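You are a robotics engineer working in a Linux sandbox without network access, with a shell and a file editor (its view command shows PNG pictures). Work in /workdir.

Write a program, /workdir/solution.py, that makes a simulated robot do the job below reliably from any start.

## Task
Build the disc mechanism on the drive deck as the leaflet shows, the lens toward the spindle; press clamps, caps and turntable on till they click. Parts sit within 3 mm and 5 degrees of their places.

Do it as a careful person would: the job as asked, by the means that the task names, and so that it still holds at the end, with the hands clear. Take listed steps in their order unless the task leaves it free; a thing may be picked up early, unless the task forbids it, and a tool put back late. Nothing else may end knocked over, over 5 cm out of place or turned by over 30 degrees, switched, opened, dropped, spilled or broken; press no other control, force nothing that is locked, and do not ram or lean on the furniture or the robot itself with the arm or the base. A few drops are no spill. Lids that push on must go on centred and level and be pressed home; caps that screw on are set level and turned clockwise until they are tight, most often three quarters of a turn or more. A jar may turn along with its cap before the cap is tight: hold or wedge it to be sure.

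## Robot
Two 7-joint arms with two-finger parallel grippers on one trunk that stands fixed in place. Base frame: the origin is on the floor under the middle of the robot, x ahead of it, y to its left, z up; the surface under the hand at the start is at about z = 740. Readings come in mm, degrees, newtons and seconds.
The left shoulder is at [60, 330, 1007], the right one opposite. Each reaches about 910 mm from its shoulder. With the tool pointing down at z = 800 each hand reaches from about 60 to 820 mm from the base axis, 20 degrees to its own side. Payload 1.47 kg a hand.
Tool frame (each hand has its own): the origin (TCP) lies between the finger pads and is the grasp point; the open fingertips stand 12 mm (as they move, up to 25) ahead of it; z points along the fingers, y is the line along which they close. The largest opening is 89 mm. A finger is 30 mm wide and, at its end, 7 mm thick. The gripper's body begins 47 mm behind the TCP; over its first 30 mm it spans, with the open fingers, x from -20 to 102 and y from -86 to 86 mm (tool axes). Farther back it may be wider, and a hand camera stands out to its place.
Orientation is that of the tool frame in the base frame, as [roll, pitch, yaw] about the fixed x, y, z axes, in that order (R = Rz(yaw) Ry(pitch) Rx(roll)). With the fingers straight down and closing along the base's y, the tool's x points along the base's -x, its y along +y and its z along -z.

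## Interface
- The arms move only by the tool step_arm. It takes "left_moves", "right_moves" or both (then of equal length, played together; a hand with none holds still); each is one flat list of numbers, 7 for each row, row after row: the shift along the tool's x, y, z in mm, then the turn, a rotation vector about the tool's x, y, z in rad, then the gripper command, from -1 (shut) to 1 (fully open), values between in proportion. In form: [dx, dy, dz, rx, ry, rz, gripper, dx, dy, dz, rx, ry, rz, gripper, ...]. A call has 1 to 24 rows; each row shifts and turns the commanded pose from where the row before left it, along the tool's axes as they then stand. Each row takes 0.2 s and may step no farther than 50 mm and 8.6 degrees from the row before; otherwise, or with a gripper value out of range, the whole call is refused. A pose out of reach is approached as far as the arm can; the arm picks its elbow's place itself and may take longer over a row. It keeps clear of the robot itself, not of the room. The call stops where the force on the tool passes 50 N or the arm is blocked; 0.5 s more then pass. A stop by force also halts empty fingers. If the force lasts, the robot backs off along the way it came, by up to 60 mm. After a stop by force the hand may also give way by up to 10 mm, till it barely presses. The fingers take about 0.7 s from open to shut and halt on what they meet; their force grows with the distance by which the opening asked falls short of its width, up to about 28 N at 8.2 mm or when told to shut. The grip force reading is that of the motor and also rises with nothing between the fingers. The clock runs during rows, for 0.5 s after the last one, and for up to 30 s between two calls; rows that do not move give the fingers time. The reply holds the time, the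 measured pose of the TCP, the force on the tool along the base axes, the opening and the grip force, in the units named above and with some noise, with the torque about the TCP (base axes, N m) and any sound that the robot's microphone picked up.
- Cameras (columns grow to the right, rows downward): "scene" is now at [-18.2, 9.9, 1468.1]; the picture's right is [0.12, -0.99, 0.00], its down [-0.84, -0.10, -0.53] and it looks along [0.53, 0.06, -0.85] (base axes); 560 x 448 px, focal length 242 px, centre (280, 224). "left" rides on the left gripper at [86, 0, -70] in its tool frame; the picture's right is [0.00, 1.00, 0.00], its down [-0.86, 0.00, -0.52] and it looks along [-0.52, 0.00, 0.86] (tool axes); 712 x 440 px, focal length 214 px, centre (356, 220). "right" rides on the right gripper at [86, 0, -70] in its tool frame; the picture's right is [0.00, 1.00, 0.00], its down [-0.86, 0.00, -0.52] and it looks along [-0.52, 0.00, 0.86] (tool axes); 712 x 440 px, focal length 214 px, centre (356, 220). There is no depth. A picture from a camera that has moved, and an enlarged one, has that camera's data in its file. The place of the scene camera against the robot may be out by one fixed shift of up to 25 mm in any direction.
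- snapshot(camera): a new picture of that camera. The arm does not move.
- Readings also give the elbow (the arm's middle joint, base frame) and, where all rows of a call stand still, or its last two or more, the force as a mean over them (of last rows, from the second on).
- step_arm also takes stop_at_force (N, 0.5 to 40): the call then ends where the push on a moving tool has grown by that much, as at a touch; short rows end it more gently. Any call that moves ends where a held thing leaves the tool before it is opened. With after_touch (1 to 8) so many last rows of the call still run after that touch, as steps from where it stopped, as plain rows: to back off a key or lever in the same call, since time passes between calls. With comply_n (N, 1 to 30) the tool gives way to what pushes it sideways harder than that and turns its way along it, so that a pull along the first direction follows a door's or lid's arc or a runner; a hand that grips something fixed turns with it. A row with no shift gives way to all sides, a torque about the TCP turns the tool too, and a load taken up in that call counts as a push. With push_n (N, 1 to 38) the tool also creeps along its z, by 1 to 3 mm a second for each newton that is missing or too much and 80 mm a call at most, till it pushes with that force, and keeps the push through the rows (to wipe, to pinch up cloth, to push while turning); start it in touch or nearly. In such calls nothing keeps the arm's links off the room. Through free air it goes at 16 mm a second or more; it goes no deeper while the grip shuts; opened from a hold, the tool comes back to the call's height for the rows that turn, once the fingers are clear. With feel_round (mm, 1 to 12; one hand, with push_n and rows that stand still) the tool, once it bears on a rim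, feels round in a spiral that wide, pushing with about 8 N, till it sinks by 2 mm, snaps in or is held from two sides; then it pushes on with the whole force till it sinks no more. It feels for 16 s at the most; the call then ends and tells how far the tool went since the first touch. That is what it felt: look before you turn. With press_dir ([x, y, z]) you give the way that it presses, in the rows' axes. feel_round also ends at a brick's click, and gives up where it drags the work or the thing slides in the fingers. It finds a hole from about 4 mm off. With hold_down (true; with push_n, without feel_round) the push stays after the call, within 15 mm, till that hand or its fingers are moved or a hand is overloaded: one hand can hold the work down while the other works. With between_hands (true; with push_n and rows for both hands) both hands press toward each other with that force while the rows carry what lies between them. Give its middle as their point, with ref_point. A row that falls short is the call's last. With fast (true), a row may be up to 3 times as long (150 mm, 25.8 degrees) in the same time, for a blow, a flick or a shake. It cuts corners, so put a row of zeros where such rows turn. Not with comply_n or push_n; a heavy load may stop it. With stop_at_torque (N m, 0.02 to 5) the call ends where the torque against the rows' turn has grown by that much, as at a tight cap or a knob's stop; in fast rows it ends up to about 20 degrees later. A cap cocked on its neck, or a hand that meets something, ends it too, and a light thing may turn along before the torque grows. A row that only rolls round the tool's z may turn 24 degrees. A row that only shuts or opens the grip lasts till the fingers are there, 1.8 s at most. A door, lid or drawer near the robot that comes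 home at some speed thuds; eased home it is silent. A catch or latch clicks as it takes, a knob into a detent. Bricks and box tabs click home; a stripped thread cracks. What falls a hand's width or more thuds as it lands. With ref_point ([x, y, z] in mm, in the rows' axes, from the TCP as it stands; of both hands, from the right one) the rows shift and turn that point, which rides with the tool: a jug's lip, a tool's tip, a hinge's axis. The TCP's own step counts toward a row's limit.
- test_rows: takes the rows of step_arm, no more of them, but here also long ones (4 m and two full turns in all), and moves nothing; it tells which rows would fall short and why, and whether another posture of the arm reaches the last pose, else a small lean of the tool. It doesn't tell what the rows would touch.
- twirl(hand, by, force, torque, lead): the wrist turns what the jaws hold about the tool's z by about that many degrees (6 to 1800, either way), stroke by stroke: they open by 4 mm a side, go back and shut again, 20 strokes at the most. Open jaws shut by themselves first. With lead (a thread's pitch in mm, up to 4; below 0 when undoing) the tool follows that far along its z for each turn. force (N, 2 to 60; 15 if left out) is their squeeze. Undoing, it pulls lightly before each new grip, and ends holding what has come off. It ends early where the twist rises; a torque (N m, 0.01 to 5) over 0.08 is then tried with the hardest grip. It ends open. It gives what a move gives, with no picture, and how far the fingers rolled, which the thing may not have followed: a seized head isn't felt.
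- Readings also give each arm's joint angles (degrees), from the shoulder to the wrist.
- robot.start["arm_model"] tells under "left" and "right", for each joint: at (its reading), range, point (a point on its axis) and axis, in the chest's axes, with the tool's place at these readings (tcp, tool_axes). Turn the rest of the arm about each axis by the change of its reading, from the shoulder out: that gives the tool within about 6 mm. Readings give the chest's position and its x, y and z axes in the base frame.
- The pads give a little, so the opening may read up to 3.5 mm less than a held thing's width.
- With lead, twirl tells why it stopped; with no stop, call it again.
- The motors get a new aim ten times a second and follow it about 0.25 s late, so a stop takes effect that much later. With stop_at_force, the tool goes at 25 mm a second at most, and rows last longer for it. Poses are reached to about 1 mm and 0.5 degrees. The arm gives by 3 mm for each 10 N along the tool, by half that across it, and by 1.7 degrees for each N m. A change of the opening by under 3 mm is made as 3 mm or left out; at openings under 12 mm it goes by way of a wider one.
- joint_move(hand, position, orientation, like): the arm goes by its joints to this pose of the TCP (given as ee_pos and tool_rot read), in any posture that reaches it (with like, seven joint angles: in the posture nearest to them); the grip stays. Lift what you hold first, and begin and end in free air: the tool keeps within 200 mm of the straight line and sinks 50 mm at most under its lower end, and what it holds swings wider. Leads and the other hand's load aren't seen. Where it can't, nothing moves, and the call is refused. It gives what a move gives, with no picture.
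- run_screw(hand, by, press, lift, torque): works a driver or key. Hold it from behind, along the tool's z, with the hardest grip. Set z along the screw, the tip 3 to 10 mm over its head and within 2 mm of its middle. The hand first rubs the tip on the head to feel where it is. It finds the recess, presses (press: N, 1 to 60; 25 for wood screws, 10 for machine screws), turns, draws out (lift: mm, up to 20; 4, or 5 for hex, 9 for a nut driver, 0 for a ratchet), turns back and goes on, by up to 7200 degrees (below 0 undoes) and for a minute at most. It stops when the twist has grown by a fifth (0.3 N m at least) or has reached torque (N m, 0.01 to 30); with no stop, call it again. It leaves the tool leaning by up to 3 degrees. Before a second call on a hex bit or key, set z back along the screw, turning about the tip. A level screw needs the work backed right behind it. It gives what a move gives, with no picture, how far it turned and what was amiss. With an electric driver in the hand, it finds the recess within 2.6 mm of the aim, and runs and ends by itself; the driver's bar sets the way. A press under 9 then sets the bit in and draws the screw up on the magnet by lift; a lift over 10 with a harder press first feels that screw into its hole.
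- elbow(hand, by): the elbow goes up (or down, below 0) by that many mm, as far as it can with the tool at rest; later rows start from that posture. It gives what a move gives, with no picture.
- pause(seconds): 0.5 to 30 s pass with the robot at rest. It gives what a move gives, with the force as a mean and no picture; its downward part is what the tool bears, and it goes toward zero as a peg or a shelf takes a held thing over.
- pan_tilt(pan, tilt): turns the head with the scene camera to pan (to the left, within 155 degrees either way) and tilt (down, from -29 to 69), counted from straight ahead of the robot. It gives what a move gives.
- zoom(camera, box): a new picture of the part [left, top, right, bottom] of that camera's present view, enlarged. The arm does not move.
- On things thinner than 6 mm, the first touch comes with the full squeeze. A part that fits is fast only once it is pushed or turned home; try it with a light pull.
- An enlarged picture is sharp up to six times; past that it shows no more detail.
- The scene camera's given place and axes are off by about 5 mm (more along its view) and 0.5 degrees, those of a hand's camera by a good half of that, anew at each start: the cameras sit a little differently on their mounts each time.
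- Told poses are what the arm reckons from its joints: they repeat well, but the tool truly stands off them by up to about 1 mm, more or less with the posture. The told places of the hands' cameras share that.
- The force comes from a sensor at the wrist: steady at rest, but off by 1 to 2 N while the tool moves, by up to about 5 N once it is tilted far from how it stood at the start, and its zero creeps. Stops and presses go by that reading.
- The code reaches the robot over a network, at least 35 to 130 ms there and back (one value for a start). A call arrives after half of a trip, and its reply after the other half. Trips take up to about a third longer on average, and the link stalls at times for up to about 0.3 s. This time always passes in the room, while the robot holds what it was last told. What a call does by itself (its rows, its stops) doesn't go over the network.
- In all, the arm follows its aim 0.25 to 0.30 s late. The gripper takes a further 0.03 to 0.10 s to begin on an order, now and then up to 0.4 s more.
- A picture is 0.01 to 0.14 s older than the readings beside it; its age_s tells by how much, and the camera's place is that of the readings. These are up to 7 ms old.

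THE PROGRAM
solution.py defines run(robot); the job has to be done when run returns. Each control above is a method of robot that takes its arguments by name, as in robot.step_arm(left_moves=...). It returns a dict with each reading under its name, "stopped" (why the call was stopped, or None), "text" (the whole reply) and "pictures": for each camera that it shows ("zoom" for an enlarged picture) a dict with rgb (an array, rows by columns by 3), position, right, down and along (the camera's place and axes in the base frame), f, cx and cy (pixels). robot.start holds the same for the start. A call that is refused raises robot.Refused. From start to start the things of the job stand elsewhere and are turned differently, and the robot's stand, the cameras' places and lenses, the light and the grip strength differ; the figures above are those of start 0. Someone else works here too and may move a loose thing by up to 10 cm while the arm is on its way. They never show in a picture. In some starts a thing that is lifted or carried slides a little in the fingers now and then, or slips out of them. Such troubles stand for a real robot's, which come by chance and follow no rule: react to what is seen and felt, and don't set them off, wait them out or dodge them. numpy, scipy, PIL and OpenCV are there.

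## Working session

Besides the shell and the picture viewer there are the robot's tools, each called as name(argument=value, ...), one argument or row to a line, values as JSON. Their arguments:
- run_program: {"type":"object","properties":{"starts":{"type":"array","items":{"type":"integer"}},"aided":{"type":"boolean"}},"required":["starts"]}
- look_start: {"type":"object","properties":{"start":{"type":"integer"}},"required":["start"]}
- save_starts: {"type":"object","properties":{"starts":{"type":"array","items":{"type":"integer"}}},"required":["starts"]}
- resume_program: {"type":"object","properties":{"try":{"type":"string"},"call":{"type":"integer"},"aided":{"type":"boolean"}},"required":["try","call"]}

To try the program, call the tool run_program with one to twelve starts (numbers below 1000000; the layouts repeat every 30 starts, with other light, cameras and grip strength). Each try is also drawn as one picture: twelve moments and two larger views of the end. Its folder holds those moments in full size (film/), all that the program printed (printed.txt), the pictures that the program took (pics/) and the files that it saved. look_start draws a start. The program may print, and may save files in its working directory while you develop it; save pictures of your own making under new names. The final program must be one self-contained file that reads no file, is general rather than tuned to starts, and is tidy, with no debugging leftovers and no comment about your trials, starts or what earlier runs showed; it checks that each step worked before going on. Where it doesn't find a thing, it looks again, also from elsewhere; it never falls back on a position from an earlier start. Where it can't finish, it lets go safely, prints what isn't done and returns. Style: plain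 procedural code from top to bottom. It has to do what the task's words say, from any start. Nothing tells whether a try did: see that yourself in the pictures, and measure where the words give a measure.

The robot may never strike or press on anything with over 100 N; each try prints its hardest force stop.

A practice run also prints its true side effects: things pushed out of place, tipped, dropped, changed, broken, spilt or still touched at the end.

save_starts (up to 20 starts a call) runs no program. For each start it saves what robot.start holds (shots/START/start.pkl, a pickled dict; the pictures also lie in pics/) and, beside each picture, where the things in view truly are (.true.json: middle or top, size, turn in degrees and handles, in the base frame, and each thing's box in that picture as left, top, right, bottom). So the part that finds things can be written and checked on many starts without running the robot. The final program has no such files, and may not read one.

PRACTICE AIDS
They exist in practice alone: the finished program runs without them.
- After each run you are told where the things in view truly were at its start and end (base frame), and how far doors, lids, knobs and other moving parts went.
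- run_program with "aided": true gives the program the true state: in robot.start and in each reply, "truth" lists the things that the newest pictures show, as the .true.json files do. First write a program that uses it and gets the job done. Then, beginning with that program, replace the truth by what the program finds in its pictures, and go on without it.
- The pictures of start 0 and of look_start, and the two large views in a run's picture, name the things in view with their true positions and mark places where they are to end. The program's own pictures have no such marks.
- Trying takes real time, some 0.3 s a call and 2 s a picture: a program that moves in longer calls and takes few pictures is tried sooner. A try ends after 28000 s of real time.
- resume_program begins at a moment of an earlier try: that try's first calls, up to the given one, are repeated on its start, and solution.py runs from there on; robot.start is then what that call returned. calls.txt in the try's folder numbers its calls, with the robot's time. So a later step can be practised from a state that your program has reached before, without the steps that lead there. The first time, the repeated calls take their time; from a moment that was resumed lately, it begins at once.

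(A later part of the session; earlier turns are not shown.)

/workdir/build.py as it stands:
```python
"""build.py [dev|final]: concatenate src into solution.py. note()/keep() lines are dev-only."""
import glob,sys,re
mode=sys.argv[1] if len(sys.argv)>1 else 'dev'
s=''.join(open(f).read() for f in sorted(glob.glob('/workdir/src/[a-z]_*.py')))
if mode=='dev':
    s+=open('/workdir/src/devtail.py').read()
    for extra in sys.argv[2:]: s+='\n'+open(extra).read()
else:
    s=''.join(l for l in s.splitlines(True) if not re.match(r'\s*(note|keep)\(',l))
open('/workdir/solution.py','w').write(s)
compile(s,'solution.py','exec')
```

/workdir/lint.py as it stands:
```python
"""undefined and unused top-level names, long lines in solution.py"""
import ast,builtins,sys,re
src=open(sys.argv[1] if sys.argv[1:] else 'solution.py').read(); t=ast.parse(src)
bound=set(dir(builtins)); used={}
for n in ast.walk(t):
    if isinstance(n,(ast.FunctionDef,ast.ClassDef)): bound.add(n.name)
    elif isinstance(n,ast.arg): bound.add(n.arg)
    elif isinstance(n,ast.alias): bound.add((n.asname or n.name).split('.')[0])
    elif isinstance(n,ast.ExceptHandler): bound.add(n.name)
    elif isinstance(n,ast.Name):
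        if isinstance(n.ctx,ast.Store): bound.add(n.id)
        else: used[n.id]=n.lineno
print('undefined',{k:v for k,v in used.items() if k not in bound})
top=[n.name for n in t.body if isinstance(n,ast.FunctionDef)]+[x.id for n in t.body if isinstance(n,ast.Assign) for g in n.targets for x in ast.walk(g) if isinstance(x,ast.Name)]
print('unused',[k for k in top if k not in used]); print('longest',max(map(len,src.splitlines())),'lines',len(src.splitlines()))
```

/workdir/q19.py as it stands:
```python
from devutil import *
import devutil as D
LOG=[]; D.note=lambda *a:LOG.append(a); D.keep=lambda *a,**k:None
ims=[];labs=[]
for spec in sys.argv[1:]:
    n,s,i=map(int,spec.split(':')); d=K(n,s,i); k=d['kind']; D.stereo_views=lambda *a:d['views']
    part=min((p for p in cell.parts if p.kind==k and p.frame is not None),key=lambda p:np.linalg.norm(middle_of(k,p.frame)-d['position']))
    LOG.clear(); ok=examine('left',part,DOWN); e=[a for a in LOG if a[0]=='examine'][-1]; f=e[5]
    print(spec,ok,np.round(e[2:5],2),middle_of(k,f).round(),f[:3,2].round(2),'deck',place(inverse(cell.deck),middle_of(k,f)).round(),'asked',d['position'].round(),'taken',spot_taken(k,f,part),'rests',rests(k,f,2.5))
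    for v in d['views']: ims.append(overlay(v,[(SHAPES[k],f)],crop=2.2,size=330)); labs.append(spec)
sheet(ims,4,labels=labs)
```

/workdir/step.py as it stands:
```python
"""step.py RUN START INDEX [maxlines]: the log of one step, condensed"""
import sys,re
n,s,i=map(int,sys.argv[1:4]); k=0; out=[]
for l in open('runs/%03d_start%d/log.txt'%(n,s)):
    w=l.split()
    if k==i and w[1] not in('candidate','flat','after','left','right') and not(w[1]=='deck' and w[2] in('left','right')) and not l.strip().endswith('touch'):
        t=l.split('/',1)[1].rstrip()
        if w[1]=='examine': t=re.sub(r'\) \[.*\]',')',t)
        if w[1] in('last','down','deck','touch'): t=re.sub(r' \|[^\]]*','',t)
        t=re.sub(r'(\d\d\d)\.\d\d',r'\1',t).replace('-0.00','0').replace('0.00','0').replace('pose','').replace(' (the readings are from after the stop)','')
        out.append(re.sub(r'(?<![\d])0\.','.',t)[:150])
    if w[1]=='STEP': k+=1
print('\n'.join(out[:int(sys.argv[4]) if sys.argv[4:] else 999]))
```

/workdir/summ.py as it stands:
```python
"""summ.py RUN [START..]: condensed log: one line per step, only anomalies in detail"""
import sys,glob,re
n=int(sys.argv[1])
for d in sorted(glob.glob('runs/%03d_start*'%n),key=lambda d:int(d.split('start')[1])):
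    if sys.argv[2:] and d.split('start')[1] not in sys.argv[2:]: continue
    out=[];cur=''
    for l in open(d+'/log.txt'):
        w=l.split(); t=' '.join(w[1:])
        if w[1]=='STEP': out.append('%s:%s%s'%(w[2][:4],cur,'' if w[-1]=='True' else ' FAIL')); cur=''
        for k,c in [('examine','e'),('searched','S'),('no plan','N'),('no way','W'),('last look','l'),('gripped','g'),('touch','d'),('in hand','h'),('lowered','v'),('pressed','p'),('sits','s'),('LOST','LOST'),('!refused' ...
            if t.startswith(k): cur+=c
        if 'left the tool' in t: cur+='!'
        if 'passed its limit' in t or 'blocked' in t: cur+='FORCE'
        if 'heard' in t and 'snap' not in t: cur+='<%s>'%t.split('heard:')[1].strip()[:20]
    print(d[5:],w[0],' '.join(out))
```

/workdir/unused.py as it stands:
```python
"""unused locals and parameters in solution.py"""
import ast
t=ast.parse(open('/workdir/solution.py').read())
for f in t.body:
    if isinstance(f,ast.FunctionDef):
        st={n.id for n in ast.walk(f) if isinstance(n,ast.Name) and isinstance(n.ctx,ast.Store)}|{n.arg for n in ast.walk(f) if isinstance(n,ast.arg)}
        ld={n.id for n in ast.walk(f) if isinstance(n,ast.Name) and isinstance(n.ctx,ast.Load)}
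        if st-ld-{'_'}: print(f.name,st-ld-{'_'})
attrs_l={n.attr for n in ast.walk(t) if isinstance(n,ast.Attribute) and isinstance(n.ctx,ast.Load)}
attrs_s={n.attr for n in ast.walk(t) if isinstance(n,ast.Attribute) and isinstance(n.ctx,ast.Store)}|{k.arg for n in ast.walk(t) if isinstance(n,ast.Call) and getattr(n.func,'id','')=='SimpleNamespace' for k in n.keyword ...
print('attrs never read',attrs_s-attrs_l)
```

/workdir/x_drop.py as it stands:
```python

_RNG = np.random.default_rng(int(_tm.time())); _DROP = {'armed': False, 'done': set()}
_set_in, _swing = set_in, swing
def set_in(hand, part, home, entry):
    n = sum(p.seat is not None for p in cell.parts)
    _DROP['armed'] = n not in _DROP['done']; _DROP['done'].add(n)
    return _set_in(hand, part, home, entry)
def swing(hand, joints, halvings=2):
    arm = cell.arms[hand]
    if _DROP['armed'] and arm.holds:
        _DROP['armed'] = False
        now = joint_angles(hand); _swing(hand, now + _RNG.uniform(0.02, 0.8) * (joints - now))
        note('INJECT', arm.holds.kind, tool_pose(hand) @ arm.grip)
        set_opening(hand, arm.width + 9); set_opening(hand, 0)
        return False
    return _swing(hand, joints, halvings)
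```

```bash
cd /workdir && export OMP_NUM_THREADS=1 OPENBLAS_NUM_THREADS=1 && python3 build.py final && python3 lint.py; python3 unused.py; (timeout 500 python3 synth.py 300 310 > /tmp/a.txt 2>&1 & timeout 500 python3 synth.py 310 320 > /tmp/b.txt 2>&1; wait); cat /tmp/a.txt /tmp/b.txt | grep -v "^3" | cut -c1-150; cat /tmp/a.txt /tmp/b.txt | grep -c "^3"; python3 build.py dev x_drop.py; cp -r src v/src_056
```

```text
undefined {}
unused ['run']
longest 120 lines 2157
attrs never read {None}
    5 clamp at [663, -208, 752] tilt 90 seat [421. 109.] 14s: r29 r26 r5
    6 clamp at [584, -170, 752] tilt 90 seat [672.   0.] 12s: r30 r25 r6
    13 cap at [650, 437, 754] tilt 90 seat [547. 204.] 11s: l30 l29 l5
    6 clamp at [616, -320, 752] tilt 90 seat [558. -21.] 12s: r36 r25 r5
20
```

run_program(
  starts=[440,441,443,447,421,425,428,432,438],
  aided=true,
)

```text
start 440: the program ran to its end; ended at 2004 s after 1347 calls; force stops 0; side effects: none; picture: runs/056_start440/film.png
truly, at the start (base frame, mm): drive deck middle [517.0, 28.0, 777.0], turned -88.0 degrees; silver spindle motor middle [388.0, -99.0, 760.0], turned -53.0 degrees; gold gear motor middle [452.0, -265.0, 759.0], turned -141.0 degrees; gold gear motor middle [332.0, -273.0, 755.0], turned -120.0 degrees; large cream gear middle [460.0, 405.0, 755.0], turned -108.0 degrees; white gear middle [386.0, 293.0, 755.0], turned 171.0 degrees; orange gear middle [574.0, 335.0, 755.0], turned -165.0 degrees; small blue gear middle [370.0, 409.0, 754.0], turned -117.0 degrees; steel guide rail middle [495.0, -135.0, 750.0], turned 108.0 degrees; steel guide rail middle [639.0, -46.0, 750.0], turned -43.0 degrees; laser pickup middle [504.0, -332.0, 757.0], turned 142.0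 degrees; red gear cap middle [524.0, 372.0, 754.0], turned -123.0 degrees; red gear cap middle [523.0, 326.0, 754.0], turned -45.0 degrees; green rail clamp middle [395.0, -353.0, 752.0], turned -47.0 degrees; green rail clamp middle [323.0, -206.0, 747.0], turned -127.0 degrees; black turntable middle [526.0, 268.0, 755.0], turned -61.0 degrees
truly, at the end (base frame, mm): drive deck middle [517.0, 28.0, 777.0], turned -88.0 degrees; silver spindle motor middle [507.0, 26.0, 780.0], turned 99.0 degrees; gold gear motor middle [470.0, 115.0, 779.0], turned -140.0 degrees; gold gear motor middle [557.0, -57.0, 779.0], turned -130.0 degrees; large cream gear middle [521.0, 100.0, 791.0], turned -121.0 degrees; white gear middle [557.0, -33.0, 791.0], turned -148.0 degrees; orange gear middle [477.0, 95.0, 791.0], turned -21.0 degrees; small blue gear middle [546.0, 67.0, 791.0], turned -132.0 degrees; steel guide rail middle [529.0, -35.0, 780.0], turned 92.0 degrees; steel guide rail middle [489.0, -37.0, 780.0], turned 92.0 degrees; laser pickup middle [509.0, -36.0, 783.0], turned -88.0 degrees; red gear cap middle [522.0, 100.0, 805.0], turned 98.0 degrees; red gear cap middle [557.0, -33.0, 805.0], turned -67.0 degrees; green rail clamp middle [508.0, -2.0, 789.0], turned 92.0 degrees; green rail clamp middle [510.0, -70.0, 789.0], turned 92.0 degrees; black turntable middle [507.0, 26.0, 791.0], turned -48.0 degrees
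The gear motor slipped out of the fingers; looking for it.
The gear motor slipped out of the fingers; looking for it.
The spindle motor slipped out of the fingers; looking for it.
The rail slipped out of the fingers; looking for it.
The rail slipped out of the fingers; looking for it.
The clamp slipped out of the fingers; looking for it.
The clamp slipped out of the fingers; looking for it.
The pickup slipped out of the fingers; looking for it.
The cream gear slipped out of the fingers; looking for it.
The orange gear slipped out of the fingers; looking for it.
The white gear slipped out of the fingers; looking for it.
The blue gear slipped out of the fingers; looking for it.
The cap slipped out of the fingers; looking for it.
The cap slipped out of the fingers; looking for it.
The turntable slipped out of the fingers; looking for it.
The mechanism is built.

start 441: the program ran to its end; ended at 1612 s after 1204 calls; force stops 0; side effects: none; picture: runs/056_start441/film.png
truly, at the start (base frame, mm): drive deck middle [521.0, -37.0, 777.0], turned -99.0 degrees; silver spindle motor middle [374.0, -412.0, 756.0], turned 91.0 degrees; gold gear motor middle [489.0, -426.0, 755.0], turned -43.0 degrees; gold gear motor middle [344.0, -141.0, 759.0], turned 40.0 degrees; large cream gear middle [397.0, 230.0, 755.0], turned 148.0 degrees; white gear middle [518.0, 227.0, 755.0], turned 102.0 degrees; orange gear middle [585.0, 282.0, 755.0], turned -85.0 degrees; small blue gear middle [453.0, 343.0, 755.0], turned 44.0 degrees; steel guide rail middle [422.0, -165.0, 750.0], turned 175.0 degrees; steel guide rail middle [540.0, -307.0, 750.0], turned -117.0 degrees; laser pickup middle [439.0, -316.0, 757.0], turned -89.0 degrees; red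 gear cap middle [573.0, 180.0, 754.0], turned -56.0 degrees; red gear cap middle [407.0, 293.0, 754.0], turned 145.0 degrees; green rail clamp middle [322.0, -372.0, 752.0], turned -132.0 degrees; green rail clamp middle [322.0, -296.0, 752.0], turned 82.0 degrees; black turntable middle [333.0, 44.0, 751.0], turned 3.0 degrees
truly, at the end (base frame, mm): drive deck middle [522.0, -38.0, 777.0], turned -98.0 degrees; silver spindle motor middle [512.0, -39.0, 780.0], turned 49.0 degrees; gold gear motor middle [548.0, -130.0, 779.0], turned -37.0 degrees; gold gear motor middle [490.0, 55.0, 779.0], turned -13.0 degrees; large cream gear middle [539.0, 32.0, 791.0], turned 118.0 degrees; white gear middle [551.0, -105.0, 791.0], turned 118.0 degrees; orange gear middle [495.0, 35.0, 791.0], turned -142.0 degrees; small blue gear middle [558.0, -5.0, 791.0], turned -40.0 degrees; steel guide rail middle [523.0, -103.0, 780.0], turned 82.0 degrees; steel guide rail middle [484.0, -97.0, 780.0], turned 82.0 degrees; laser pickup middle [504.0, -100.0, 783.0], turned -99.0 degrees; red gear cap middle [551.0, -105.0, 805.0], turned -78.0 degrees; red gear cap middle [539.0, 32.0, 805.0], turned 116.0 degrees; green rail clamp middle [508.0, -67.0, 789.0], turned -98.0 degrees; green rail clamp middle [499.0, -134.0, 789.0], turned 82.0 degrees; black turntable middle [512.0, -39.0, 791.0], turned -37.0 degrees
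The gear motor slipped out of the fingers; looking for it.
The gear motor slipped out of the fingers; looking for it.
The spindle motor slipped out of the fingers; looking for it.
The rail slipped out of the fingers; looking for it.
The rail slipped out of the fingers; looking for it.
The clamp slipped out of the fingers; looking for it.
The clamp slipped out of the fingers; looking for it.
The pickup slipped out of the fingers; looking for it.
The cream gear slipped out of the fingers; looking for it.
The orange gear slipped out of the fingers; looking for it.
The white gear slipped out of the fingers; looking for it.
The blue gear slipped out of the fingers; looking for it.
The cap slipped out of the fingers; looking for it.
The cap slipped out of the fingers; looking for it.
The turntable slipped out of the fingers; looking for it.
The mechanism is built.

start 443: the program ran to its end; ended at 1898 s after 1349 calls; force stops 0; side effects: none; picture: runs/056_start443/film.png
truly, at the start (base frame, mm): drive deck middle [522.0, -54.0, 777.0], turned -101.0 degrees; silver spindle motor middle [443.0, -357.0, 760.0], turned -163.0 degrees; gold gear motor middle [460.0, -251.0, 759.0], turned -66.0 degrees; gold gear motor middle [402.0, -211.0, 759.0], turned 107.0 degrees; large cream gear middle [531.0, 346.0, 753.0], turned 136.0 degrees; white gear middle [591.0, 135.0, 755.0], turned -54.0 degrees; orange gear middle [632.0, 275.0, 755.0], turned 11.0 degrees; small blue gear middle [385.0, 170.0, 755.0], turned 172.0 degrees; steel guide rail middle [388.0, -395.0, 750.0], turned -74.0 degrees; steel guide rail middle [558.0, -320.0, 750.0], turned -16.0 degrees; laser pickup middle [490.0, -442.0, 755.0], turned 167.0 degrees; red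 gear cap middle [575.0, 257.0, 754.0], turned 1.0 degrees; red gear cap middle [464.0, 326.0, 754.0], turned 26.0 degrees; green rail clamp middle [345.0, -174.0, 752.0], turned -6.0 degrees; green rail clamp middle [348.0, 45.0, 751.0], turned 169.0 degrees; black turntable middle [348.0, -109.0, 755.0], turned 134.0 degrees
truly, at the end (base frame, mm): drive deck middle [522.0, -54.0, 777.0], turned -101.0 degrees; silver spindle motor middle [512.0, -54.0, 780.0], turned -15.0 degrees; gold gear motor middle [495.0, 41.0, 779.0], turned -27.0 degrees; gold gear motor middle [543.0, -147.0, 779.0], turned 40.0 degrees; large cream gear middle [543.0, 15.0, 791.0], turned 89.0 degrees; white gear middle [548.0, -122.0, 791.0], turned -52.0 degrees; orange gear middle [498.0, 21.0, 791.0], turned -24.0 degrees; small blue gear middle [560.0, -22.0, 791.0], turned 168.0 degrees; steel guide rail middle [480.0, -111.0, 780.0], turned -101.0 degrees; steel guide rail middle [520.0, -118.0, 780.0], turned -101.0 degrees; laser pickup middle [499.0, -114.0, 783.0], turned -101.0 degrees; red gear cap middle [543.0, 16.0, 805.0], turned -27.0 degrees; red gear cap middle [548.0, -122.0, 805.0], turned 15.0 degrees; green rail clamp middle [507.0, -81.0, 789.0], turned -101.0 degrees; green rail clamp middle [494.0, -148.0, 789.0], turned 79.0 degrees; black turntable middle [512.0, -54.0, 791.0], turned 156.0 degrees
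The gear motor slipped out of the fingers; looking for it.
The gear motor slipped out of the fingers; looking for it.
The spindle motor slipped out of the fingers; looking for it.
The rail slipped out of the fingers; looking for it.
The rail slipped out of the fingers; looking for it.
The clamp slipped out of the fingers; looking for it.
The clamp slipped out of the fingers; looking for it.
The pickup slipped out of the fingers; looking for it.
The cream gear slipped out of the fingers; looking for it.
The orange gear slipped out of the fingers; looking for it.
The white gear slipped out of the fingers; looking for it.
The blue gear slipped out of the fingers; looking for it.
The cap slipped out of the fingers; looking for it.
The cap slipped out of the fingers; looking for it.
The turntable slipped out of the fingers; looking for it.
The mechanism is built.

start 447: the program ran to its end; ended at 2266 s after 851 calls; force stops 0; side effects: dd spindle on the floor; picture: runs/056_start447/film.png
truly, at the start (base frame, mm): drive deck middle [639.0, 105.0, 777.0], turned 89.0 degrees; silver spindle motor middle [648.0, -222.0, 760.0], turned 46.0 degrees; gold gear motor middle [476.0, -69.0, 759.0], turned -142.0 degrees; gold gear motor middle [600.0, -239.0, 759.0], turned -107.0 degrees; large cream gear middle [535.0, 366.0, 755.0], turned 135.0 degrees; white gear middle [508.0, 540.0, 747.0], turned -130.0 degrees; orange gear middle [416.0, 271.0, 755.0], turned -19.0 degrees; small blue gear middle [352.0, 363.0, 755.0], turned 50.0 degrees; steel guide rail middle [469.0, -182.0, 750.0], turned 104.0 degrees; steel guide rail middle [740.0, -125.0, 750.0], turned -27.0 degrees; laser pickup middle [581.0, -306.0, 754.0], turned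 6.0 degrees; red gear cap middle [325.0, 404.0, 754.0], turned -13.0 degrees; red gear cap middle [414.0, 487.0, 746.0], turned -128.0 degrees; green rail clamp middle [582.0, -97.0, 752.0], turned -2.0 degrees; green rail clamp middle [509.0, -223.0, 752.0], turned 27.0 degrees; black turntable middle [357.0, 496.0, 747.0], turned -58.0 degrees
truly, at the end (base frame, mm): drive deck middle [639.0, 105.0, 777.0], turned 89.0 degrees; gold gear motor middle [683.0, 16.0, 779.0], turned -99.0 degrees; gold gear motor middle [602.0, 192.0, 779.0], turned 59.0 degrees; large cream gear middle [535.0, 366.0, 755.0], turned 135.0 degrees; white gear middle [508.0, 540.0, 747.0], turned -130.0 degrees; orange gear middle [416.0, 271.0, 755.0], turned -19.0 degrees; small blue gear middle [352.0, 363.0, 755.0], turned 50.0 degrees; steel guide rail middle [469.0, -182.0, 750.0], turned 104.0 degrees; steel guide rail middle [740.0, -125.0, 750.0], turned -27.0 degrees; laser pickup middle [581.0, -306.0, 753.0], turned 6.0 degrees; red gear cap middle [325.0, 404.0, 754.0], turned -13.0 degrees; red gear cap middle [414.0, 487.0, 746.0], turned -128.0 degrees; green rail clamp middle [582.0, -97.0, 752.0], turned -2.0 degrees; green rail clamp middle [509.0, -223.0, 752.0], turned 27.0 degrees; black turntable middle [357.0, 496.0, 747.0], turned -58.0 degrees
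The gear motor slipped out of the fingers; looking for it.
The gear motor slipped out of the fingers; looking for it.
The spindle motor slipped out of the fingers; looking for it.
Not fitted: spindle motor, rail, rail, clamp, clamp, pickup, cream gear, orange gear, white gear, blue gear, cap, cap, turntable

start 421: the program ran to its end; ended at 1741 s after 1275 calls; force stops 0; side effects: none; picture: runs/056_start421/film.png
truly, at the start (base frame, mm): drive deck middle [535.0, 37.0, 777.0], turned -11.0 degrees; silver spindle motor middle [459.0, -156.0, 760.0], turned 27.0 degrees; gold gear motor middle [695.0, -318.0, 759.0], turned -9.0 degrees; gold gear motor middle [577.0, -191.0, 759.0], turned 148.0 degrees; large cream gear middle [397.0, 427.0, 747.0], turned -155.0 degrees; white gear middle [435.0, 226.0, 755.0], turned -36.0 degrees; orange gear middle [355.0, 291.0, 755.0], turned 111.0 degrees; small blue gear middle [480.0, 455.0, 747.0], turned 159.0 degrees; steel guide rail middle [638.0, -385.0, 747.0], turned -99.0 degrees; steel guide rail middle [755.0, -226.0, 750.0], turned 28.0 degrees; laser pickup middle [522.0, -265.0, 757.0], turned 43.0 degrees; red gear cap middle [368.0, 233.0, 754.0], turned 154.0 degrees; red gear cap middle [543.0, 191.0, 754.0], turned -21.0 degrees; green rail clamp middle [541.0, -345.0, 752.0], turned -36.0 degrees; green rail clamp middle [620.0, -132.0, 752.0], turned 148.0 degrees; black turntable middle [594.0, 338.0, 755.0], turned 2.0 degrees
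truly, at the end (base frame, mm): drive deck middle [535.0, 37.0, 777.0], turned -11.0 degrees; silver spindle motor middle [535.0, 27.0, 780.0], turned 51.0 degrees; gold gear motor middle [628.0, 59.0, 779.0], turned -113.0 degrees; gold gear motor middle [441.0, 9.0, 779.0], turned -138.0 degrees; large cream gear middle [466.0, 57.0, 791.0], turned 166.0 degrees; white gear middle [603.0, 63.0, 791.0], turned -63.0 degrees; orange gear middle [461.0, 13.0, 791.0], turned 63.0 degrees; small blue gear middle [504.0, 75.0, 791.0], turned 179.0 degrees; steel guide rail middle [593.0, -4.0, 780.0], turned -11.0 degrees; steel guide rail middle [600.0, 35.0, 780.0], turned 169.0 degrees; laser pickup middle [597.0, 15.0, 783.0], turned -11.0 degrees; red gear cap middle [603.0, 63.0, 805.0], turned 119.0 degrees; red gear cap middle [466.0, 57.0, 805.0], turned -42.0 degrees; green rail clamp middle [563.0, 22.0, 789.0], turned -11.0 degrees; green rail clamp middle [630.0, 9.0, 789.0], turned 169.0 degrees; black turntable middle [535.0, 27.0, 791.0], turned -1.0 degrees
The gear motor slipped out of the fingers; looking for it.
The gear motor slipped out of the fingers; looking for it.
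The spindle motor slipped out of the fingers; looking for it.
The rail slipped out of the fingers; looking for it.
The rail slipped out of the fingers; looking for it.
The clamp slipped out of the fingers; looking for it.
The clamp slipped out of the fingers; looking for it.
The pickup slipped out of the fingers; looking for it.
The cream gear slipped out of the fingers; looking for it.
The orange gear slipped out of the fingers; looking for it.
The white gear slipped out of the fingers; looking for it.
The blue gear slipped out of the fingers; looking for it.
The cap slipped out of the fingers; looking for it.
The cap slipped out of the fingers; looking for it.
The turntable slipped out of the fingers; looking for it.
The mechanism is built.

start 425: the program ran to its end; ended at 896 s after 329 calls; force stops 0; side effects: none; picture: runs/056_start425/film.png
truly, at the start (base frame, mm): drive deck middle [611.0, -72.0, 777.0], turned -94.0 degrees; silver spindle motor middle [494.0, -454.0, 756.0], turned 176.0 degrees; gold gear motor middle [434.0, -362.0, 759.0], turned 103.0 degrees; gold gear motor middle [595.0, -403.0, 759.0], turned 132.0 degrees; large cream gear middle [560.0, 194.0, 755.0], turned -68.0 degrees; white gear middle [489.0, 305.0, 755.0], turned 88.0 degrees; orange gear middle [481.0, -147.0, 755.0], turned -172.0 degrees; small blue gear middle [692.0, 269.0, 755.0], turned -169.0 degrees; steel guide rail middle [541.0, -444.0, 750.0], turned 86.0 degrees; steel guide rail middle [668.0, -382.0, 750.0], turned -128.0 degrees; laser pickup middle [450.0, -302.0, 757.0], turned 151.0 degrees; red gear cap middle [607.0, 120.0, 754.0], turned -45.0 degrees; red gear cap middle [585.0, 281.0, 754.0], turned 171.0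 degrees; green rail clamp middle [571.0, -255.0, 752.0], turned 0.0 degrees; green rail clamp middle [389.0, -280.0, 744.0], turned -173.0 degrees; black turntable middle [571.0, 380.0, 747.0], turned 12.0 degrees
truly, at the end (base frame, mm): drive deck middle [611.0, -72.0, 777.0], turned -94.0 degrees; silver spindle motor middle [494.0, -454.0, 756.0], turned 176.0 degrees; gold gear motor middle [434.0, -362.0, 759.0], turned 103.0 degrees; gold gear motor middle [757.0, -103.0, 751.0], turned 175.0 degrees; large cream gear middle [560.0, 194.0, 755.0], turned -68.0 degrees; white gear middle [489.0, 305.0, 755.0], turned 88.0 degrees; orange gear middle [482.0, -147.0, 755.0], turned -172.0 degrees; small blue gear middle [692.0, 269.0, 755.0], turned -169.0 degrees; laser pickup middle [450.0, -302.0, 757.0], turned 151.0 degrees; red gear cap middle [607.0, 120.0, 754.0], turned -45.0 degrees; red gear cap middle [585.0, 281.0, 754.0], turned 171.0 degrees; green rail clamp middle [571.0, -255.0, 752.0], turned 0.0 degrees; green rail clamp middle [389.0, -280.0, 744.0], turned -173.0 degrees; black turntable middle [571.0, 380.0, 747.0], turned 12.0 degrees
The gear motor slipped out of the fingers; looking for it.
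Not fitted: gear motor, gear motor, spindle motor, rail, rail, clamp, clamp, pickup, cream gear, orange gear, white gear, blue gear, cap, cap, turntable

start 428: the program ran to its end; ended at 2680 s after 1050 calls; force stops 0; side effects: none; picture: runs/056_start428/film.png
truly, at the start (base frame, mm): drive deck middle [436.0, 138.0, 777.0], turned 85.0 degrees; silver spindle motor middle [289.0, -298.0, 760.0], turned 7.0 degrees; gold gear motor middle [256.0, 60.0, 755.0], turned 48.0 degrees; gold gear motor middle [264.0, -253.0, 759.0], turned 164.0 degrees; large cream gear middle [365.0, 393.0, 755.0], turned 83.0 degrees; white gear middle [466.0, 410.0, 755.0], turned 59.0 degrees; orange gear middle [337.0, 336.0, 755.0], turned 84.0 degrees; small blue gear middle [504.0, 333.0, 755.0], turned 69.0 degrees; steel guide rail middle [330.0, -150.0, 750.0], turned 9.0 degrees; steel guide rail middle [520.0, -312.0, 750.0], turned -68.0 degrees; laser pickup middle [422.0, -286.0, 757.0], turned -38.0 degrees; red gear cap middle [247.0, 235.0, 746.0], turned -52.0 degrees; red gear cap middle [539.0, 413.0, 754.0], turned -142.0 degrees; green rail clamp middle [265.0, -104.0, 752.0], turned -5.0 degrees; green rail clamp middle [332.0, -18.0, 752.0], turned 95.0 degrees; black turntable middle [295.0, 444.0, 755.0], turned -55.0 degrees
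truly, at the end (base frame, mm): drive deck middle [436.0, 138.0, 777.0], turned 85.0 degrees; silver spindle motor middle [472.0, -83.0, 760.0], turned 63.0 degrees; gold gear motor middle [405.0, 228.0, 779.0], turned -49.0 degrees; gold gear motor middle [474.0, 47.0, 779.0], turned 120.0 degrees; large cream gear middle [365.0, 393.0, 755.0], turned 83.0 degrees; white gear middle [466.0, 410.0, 755.0], turned 59.0 degrees; orange gear middle [337.0, 336.0, 755.0], turned 84.0 degrees; small blue gear middle [504.0, 333.0, 755.0], turned 69.0 degrees; steel guide rail middle [307.0, -128.0, 750.0], turned 33.0 degrees; steel guide rail middle [520.0, -312.0, 750.0], turned -68.0 degrees; laser pickup middle [422.0, -286.0, 757.0], turned -38.0 degrees; red gear cap middle [247.0, 235.0, 746.0], turned -52.0 degrees; red gear cap middle [539.0, 413.0, 754.0], turned -142.0 degrees; green rail clamp middle [265.0, -104.0, 752.0], turned -4.0 degrees; green rail clamp middle [332.0, -18.0, 752.0], turned 94.0 degrees; black turntable middle [295.0, 444.0, 755.0], turned -55.0 degrees
The gear motor slipped out of the fingers; looking for it.
The gear motor slipped out of the fingers; looking for it.
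The spindle motor slipped out of the fingers; looking for it.
The spindle motor slipped out of the fingers; looking for it.
Not fitted: spindle motor, rail, rail, clamp, clamp, pickup, cream gear, orange gear, white gear, blue gear, cap, cap, turntable

start 432: the program ran to its end; ended at 3573 s after 1918 calls; force stops 0; side effects: none; picture: runs/056_start432/film.png
truly, at the start (base frame, mm): drive deck middle [403.0, 24.0, 777.0], turned 108.0 degrees; silver spindle motor middle [512.0, -331.0, 760.0], turned -152.0 degrees; gold gear motor middle [354.0, -272.0, 759.0], turned 139.0 degrees; gold gear motor middle [356.0, -200.0, 759.0], turned 95.0 degrees; large cream gear middle [403.0, 232.0, 755.0], turned -130.0 degrees; white gear middle [493.0, 333.0, 755.0], turned -155.0 degrees; orange gear middle [257.0, 312.0, 755.0], turned 154.0 degrees; small blue gear middle [345.0, 395.0, 755.0], turned 154.0 degrees; steel guide rail middle [427.0, -256.0, 750.0], turned 158.0 degrees; steel guide rail middle [559.0, -192.0, 757.0], turned -168.0 degrees; laser pickup middle [452.0, -316.0, 757.0], turned 17.0 degrees; red gear cap middle [397.0, 458.0, 746.0], turned -77.0 degrees; green rail clamp middle [306.0, -191.0, 752.0], turned -157.0 degrees; green rail clamp middle [326.0, -333.0, 752.0], turned 52.0 degrees; black turntable middle [364.0, 340.0, 755.0], turned -117.0 degrees; pale grey work mat middle [431.0, 30.0, 750.0], turned -86.0 degrees
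truly, at the end (base frame, mm): drive deck middle [403.0, 24.0, 777.0], turned 108.0 degrees; silver spindle motor middle [413.0, 30.0, 780.0], turned 161.0 degrees; gold gear motor middle [340.0, 95.0, 779.0], turned 175.0 degrees; gold gear motor middle [474.0, -45.0, 779.0], turned 137.0 degrees; large cream gear middle [419.0, -46.0, 791.0], turned -156.0 degrees; white gear middle [348.0, 71.0, 791.0], turned -157.0 degrees; orange gear middle [461.0, -29.0, 791.0], turned -117.0 degrees; small blue gear middle [386.0, -21.0, 791.0], turned 49.0 degrees; steel guide rail middle [374.0, 82.0, 780.0], turned -71.0 degrees; steel guide rail middle [412.0, 95.0, 780.0], turned 109.0 degrees; laser pickup middle [393.0, 88.0, 783.0], turned 109.0 degrees; red gear cap middle [420.0, -46.0, 805.0], turned -154.0 degrees; red gear cap middle [348.0, 71.0, 805.0], turned -133.0 degrees; green rail clamp middle [403.0, 56.0, 789.0], turned 109.0 degrees; green rail clamp middle [382.0, 120.0, 789.0], turned 108.0 degrees; black turntable middle [413.0, 30.0, 791.0], turned -118.0 degrees
The gear motor slipped out of the fingers; looking for it.
The gear motor slipped out of the fingers; looking for it.
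The spindle motor slipped out of the fingers; looking for it.
The rail slipped out of the fingers; looking for it.
The rail slipped out of the fingers; looking for it.
The clamp slipped out of the fingers; looking for it.
The clamp slipped out of the fingers; looking for it.
The pickup slipped out of the fingers; looking for it.
The cream gear slipped out of the fingers; looking for it.
The orange gear slipped out of the fingers; looking for it.
The white gear slipped out of the fingers; looking for it.
The blue gear slipped out of the fingers; looking for it.
The cap slipped out of the fingers; looking for it.
The cap slipped out of the fingers; looking for it.
The turntable slipped out of the fingers; looking for it.
The mechanism is built.

start 438: the program ran to its end; ended at 1861 s after 1352 calls; force stops 0; side effects: none; picture: runs/056_start438/film.png
truly, at the start (base frame, mm): drive deck middle [569.0, -58.0, 777.0], turned 79.0 degrees; silver spindle motor middle [462.0, -352.0, 760.0], turned -153.0 degrees; gold gear motor middle [468.0, -438.0, 752.0], turned 167.0 degrees; gold gear motor middle [409.0, -329.0, 759.0], turned 26.0 degrees; large cream gear middle [677.0, 122.0, 755.0], turned -99.0 degrees; white gear middle [568.0, 129.0, 755.0], turned 85.0 degrees; orange gear middle [496.0, 238.0, 755.0], turned -73.0 degrees; small blue gear middle [542.0, 378.0, 747.0], turned -25.0 degrees; steel guide rail middle [596.0, -372.0, 750.0], turned -68.0 degrees; steel guide rail middle [714.0, -235.0, 750.0], turned -126.0 degrees; laser pickup middle [520.0, -436.0, 756.0], turned 12.0 degrees; red gear cap middle [787.0, 211.0, 754.0], turned -119.0 degrees; red gear cap middle [524.0, 330.0, 754.0], turned 78.0 degrees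; green rail clamp middle [652.0, -186.0, 752.0], turned 179.0 degrees; green rail clamp middle [549.0, -348.0, 752.0], turned 170.0 degrees; black turntable middle [632.0, 190.0, 755.0], turned -114.0 degrees
truly, at the end (base frame, mm): drive deck middle [569.0, -58.0, 777.0], turned 79.0 degrees; silver spindle motor middle [579.0, -58.0, 780.0], turned -179.0 degrees; gold gear motor middle [548.0, 34.0, 779.0], turned 102.0 degrees; gold gear motor middle [597.0, -152.0, 779.0], turned 163.0 degrees; large cream gear middle [549.0, -128.0, 791.0], turned -96.0 degrees; white gear middle [544.0, 10.0, 791.0], turned 31.0 degrees; orange gear middle [594.0, -132.0, 791.0], turned -54.0 degrees; small blue gear middle [532.0, -89.0, 791.0], turned -72.0 degrees; steel guide rail middle [611.0, -1.0, 780.0], turned -101.0 degrees; steel guide rail middle [572.0, 7.0, 780.0], turned 79.0 degrees; laser pickup middle [591.0, 3.0, 783.0], turned 79.0 degrees; red gear cap middle [549.0, -127.0, 805.0], turned 73.0 degrees; red gear cap middle [544.0, 10.0, 805.0], turned 53.0 degrees; green rail clamp middle [585.0, -30.0, 789.0], turned -100.0 degrees; green rail clamp middle [597.0, 37.0, 789.0], turned -100.0 degrees; black turntable middle [579.0, -58.0, 791.0], turned -165.0 degrees
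The gear motor slipped out of the fingers; looking for it.
The gear motor slipped out of the fingers; looking for it.
The spindle motor slipped out of the fingers; looking for it.
The rail slipped out of the fingers; looking for it.
The rail slipped out of the fingers; looking for it.
The clamp slipped out of the fingers; looking for it.
The clamp slipped out of the fingers; looking for it.
The pickup slipped out of the fingers; looking for it.
The cream gear slipped out of the fingers; looking for it.
The orange gear slipped out of the fingers; looking for it.
The white gear slipped out of the fingers; looking for it.
The blue gear slipped out of the fingers; looking for it.
The cap slipped out of the fingers; looking for it.
The cap slipped out of the fingers; looking for it.
The turntable slipped out of the fingers; looking for it.
The mechanism is built.
```

```bash
cd /workdir; python3 summ.py 56 | tr ' ' '\n' | awk '/^056/{printf "\n%s ",$0} length($0)>36{printf "%s ",$0}'; echo; python3 step.py 56 428 2 300 | grep -E "examine|searched|LOST|plan |gripped" | cut -c1-105 | head -50
```

```text
056_start421 
056_start425 gear:elgWLOSTeSeNeNeNeNeNeNeNeNeNeNeNeNeNeNeNeNeNeNeNeNeNeN 
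056_start428 spin:elg!<thud>WLOSTeeelg!WLOSTeeSeeSeeSeeSSeeSeeSeeSSeeSeeSeeSSeSeeSeeSSeeSeeSeeSS 
056_start432 spin:elgWLOSTeSeeSSeeSeeSeeSeeSeeSeeSeeSSeeSeeSeeSSeeSeeSeeSelgdelghvs 
056_start438 
056_start440 
056_start441 
056_start443 
056_start447 spin:elg<thud><thud>WLOSTeSeeSSeeSeeSeeSSeeSeeSeeSSeeSeeSeeSSeeSeeSeeSSeeleeSeeSS 
c288/k33 examine spindle motor 4.45 .74 .77 ([288 -297 748] z[0 0 1.00] h-.0) 0
c288/k33 plan left 6.91 36 True ([288 -297 780] z[0 0 -1.00] h-75.0)
c299/k34 gripped 23.50 25.50 [-.30 .10 -.10] [.63 -.19 .65 | .24 -.14 -.20]
c304/k34 LOST ([452 -47.60 873] z[.01 -.01 -1.00] h-87.0)
c313/k35 examine spindle motor 1.48 .17 .88 ([455 -69.05 764] z[.56 .44 -.70] h-135.0) 0
c313/k35 examine spindle motor 5.27 .58 .84 ([451 -73.26 748] z[.01 0 1.00] h-64.5) 1200
c319/k36 examine spindle motor 4.74 .47 .70 ([451 -73.19 748] z[.01 .01 1.00] h-.0) 0
c319/k36 plan right 6.67 36 True ([451 -73.05 780] z[0 0 -1.00] h30.0)
c330/k37 gripped 23.50 25.70 [0 .40 .60] [-.91 .26 .86 | -.22 -.01 .21]
c332/k37 LOST ([450 -73.20 857] z[0 0 -1.00] h30.2)
c343/k38 examine spindle motor 2.29 .55 .80 ([473 -83.72 759] z[-.89 .45 0] h-28.4) 0
c343/k38 examine spindle motor 2.67 .26 .81 ([473 -82.91 758] z[-.88 .47 .10] h65.9) 1200
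c359/k41 searched spindle motor ([462 -77.54 759] z[.87 -.50 0] h-30.0)
c365/k42 examine spindle motor 3.21 .29 .93 ([474 -80.91 758] z[-.87 .48 .09] h150.5) 0
c365/k42 examine spindle motor 3.37 .43 .91 ([461 -77.33 759] z[.89 -.45 -.01] h-117.0) 1200
c381/k45 searched spindle motor ([461 -76.88 759] z[.87 -.50 0] h-30.0)
c387/k46 examine spindle motor 3.21 .27 .94 ([473 -82.18 759] z[-.88 .46 .11] h151.2) 0
c387/k46 examine spindle motor 3.21 .27 .94 ([473 -82.18 759] z[-.88 .46 .11] h151.2) 1200
c434/k58 searched spindle motor ([330 -114 759] z[-.50 .87 0] h120.0)
c442/k59 examine spindle motor 2.34 .26 .90 ([328 -127 760] z[-.52 .84 -.14] h-59.2) 0
c442/k59 examine spindle motor 3.00 .28 .96 ([322 -115 760] z[-.47 .83 -.30] h-2.9) 1200
c458/k62 searched spindle motor ([402 -432 751] z[.97 -.26 0] h-15.0)
c478/k65 searched spindle motor ([407 -420 751] z[.97 -.26 0] h-15.0)
c484/k66 examine spindle motor .26 .15 .01 ([429 -415 753] z[-1.00 .04 .02] h179.0) 0
c484/k66 examine spindle motor .26 .15 .01 ([429 -415 753] z[-1.00 .04 .02] h179.0) 1200
c500/k69 searched spindle motor ([224 168 757] z[.72 0 -.69] h180.0)
c506/k70 examine spindle motor .84 .30 .24 ([207 154 754] z[.92 .01 -.39] h-177.7) 0
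c506/k70 examine spindle motor .84 .30 .24 ([207 154 754] z[.92 .01 -.39] h-177.7) 1200
c552/k82 searched spindle motor ([323 -3.78 765] z[-.19 .69 -.69] h-75.0)
c560/k83 examine spindle motor 2.30 .19 .41 ([322 -22.78 760] z[-.03 .99 -.11] h-89.0) 0
c560/k83 examine spindle motor 2.66 .19 .91 ([326 -7.73 765] z[-.15 .92 -.38] h-35.8) 1200
c576/k86 searched spindle motor ([413 -451 751] z[-.97 .26 0] h165.0)
c596/k89 searched spindle motor ([388 -443 751] z[1.00 0 0] h.0)
c602/k90 examine spindle motor .18 .14 .02 ([423 -456 753] z[-1.00 .03 0] h179.6) 0
c602/k90 examine spindle motor .18 .14 .02 ([423 -456 753] z[-1.00 .03 0] h179.6) 1200
c618/k93 searched spindle motor ([225 239 757] z[.72 0 -.69] h180.0)
c624/k94 examine spindle motor .80 .34 .01 ([222 235 758] z[-.22 .69 -.69] h-75.0) 0
c624/k94 examine spindle motor 1.15 .24 .01 ([247 237 755] z[.43 -.78 -.46] h80.1) 1200
c640/k97 searched spindle motor ([406 -410 751] z[-1.00 0 0] h180.0)
c646/k98 examine spindle motor .01 .09 .01 ([366 -426 752] z[1.00 .02 -.03] h-179.6) 0
c646/k98 examine spindle motor .01 .09 .01 ([366 -426 752] z[1.00 .02 -.03] h-179.6) 1200
c662/k101 searched spindle motor ([393 282 759] z[1.00 0 0] h.0)
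c715/k113 searched spindle motor ([403 229 797] z[.62 -.36 -.69] h150.0)
c721/k114 examine spindle motor 4.74 .48 .13 ([405 227 768] z[0 -.01 1.00] h2.0) 1200
c767/k126 searched spindle motor ([341 -3.03 765] z[0 .72 -.69] h-90.0)
c775/k127 examine spindle motor 2.57 .24 .32 ([329 -21.69 759] z[0 1.00 -.10] h-90.0) 0
c775/k127 examine spindle motor 3.03 .23 .85 ([334 7.22 765] z[.01 -.96 .27] h-31.8) 1200
c791/k130 searched spindle motor ([283 -90.58 765] z[.69 -.19 -.69] h165.0)
c797/k131 examine spindle motor 1.30 .17 .78 ([278 -90.93 765] z[.73 .01 -.69] h180.0) 0
c797/k131 examine spindle motor 2.16 .23 .99 ([278 -99.22 761] z[.90 -.16 -.40] h-133.0) 1200
```

```bash
cd /workdir && export OMP_NUM_THREADS=1 OPENBLAS_NUM_THREADS=1 && python3 step.py 56 432 2 400 | grep -E "examine|searched|LOST|plan " | cut -c1-100 | grep -v ") 0$" | sed -n '1,9p;$p' ; python3 step.py 56 432 2 400 | grep -E "examine|plan " | cut -c1-100 | tail -5; python3 q19.py 56:428:38 56:428:42
```

```text
c307/k34 plan right 6.84 36 True ([513 -330 780] z[0 0 -1.00] h.0)
c323/k35 LOST ([464 -52.10 856] z[0 0 -1.00] h82.0)
c329/k36 examine spindle motor 4.59 .41 .12 ([472 -45.17 767] z[.06 .06 1.00] h4.6) 1200
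c346/k39 searched spindle motor ([287 -466 751] z[-.97 .26 0] h165.0)
c352/k40 examine spindle motor -.07 .17 .01 ([258 -452 752] z[1.00 -.01 .08] h-.5) 1200
c399/k52 searched spindle motor ([432 -114 759] z[.26 .97 0] h75.0)
c419/k55 searched spindle motor ([729 -407 751] z[-.71 -.71 0] h-135.0)
c428/k56 examine spindle motor -.12 .13 .03 ([742 -428 750] z[-.98 -.07 .16] h-178.3) 1200
c445/k59 searched spindle motor ([367 321 748] z[0 0 1.00] h.0)
c857/k140 plan left 6.66 36 True ([410 -162 780] z[0 0 -1.00] h-60.0)
c770/k125 examine spindle motor 2.42 .24 .96 ([413 -252 764] z[.33 .94 .02] h-18.4) 1200
c828/k138 examine spindle motor 3.17 .71 .89 ([435 -100 759] z[-.28 -.96 0] h-105.7) 0
c828/k138 plan left 22.03 36.00 False ([428 -123 776] z[.07 .25 -.97] h-106.4)
c857/k140 examine spindle motor 5.02 .69 .95 ([410 -162 748] z[0 0 1.00] h-.0) 0
c857/k140 plan left 6.66 36 True ([410 -162 780] z[0 0 -1.00] h-60.0)
56:428:38 False [2.68 0.27 0.81] [462. -77. 760.] [-0.88  0.47  0.1 ] deck [-211.  -44.   12.] asked [451. -73. 761.] taken False rests True
56:428:42 False [3.4  0.43 0.9 ] [473. -83. 760.] [ 0.89 -0.45 -0.01] deck [-216.  -55.   12.] asked [473. -84. 760.] taken False rests False
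```

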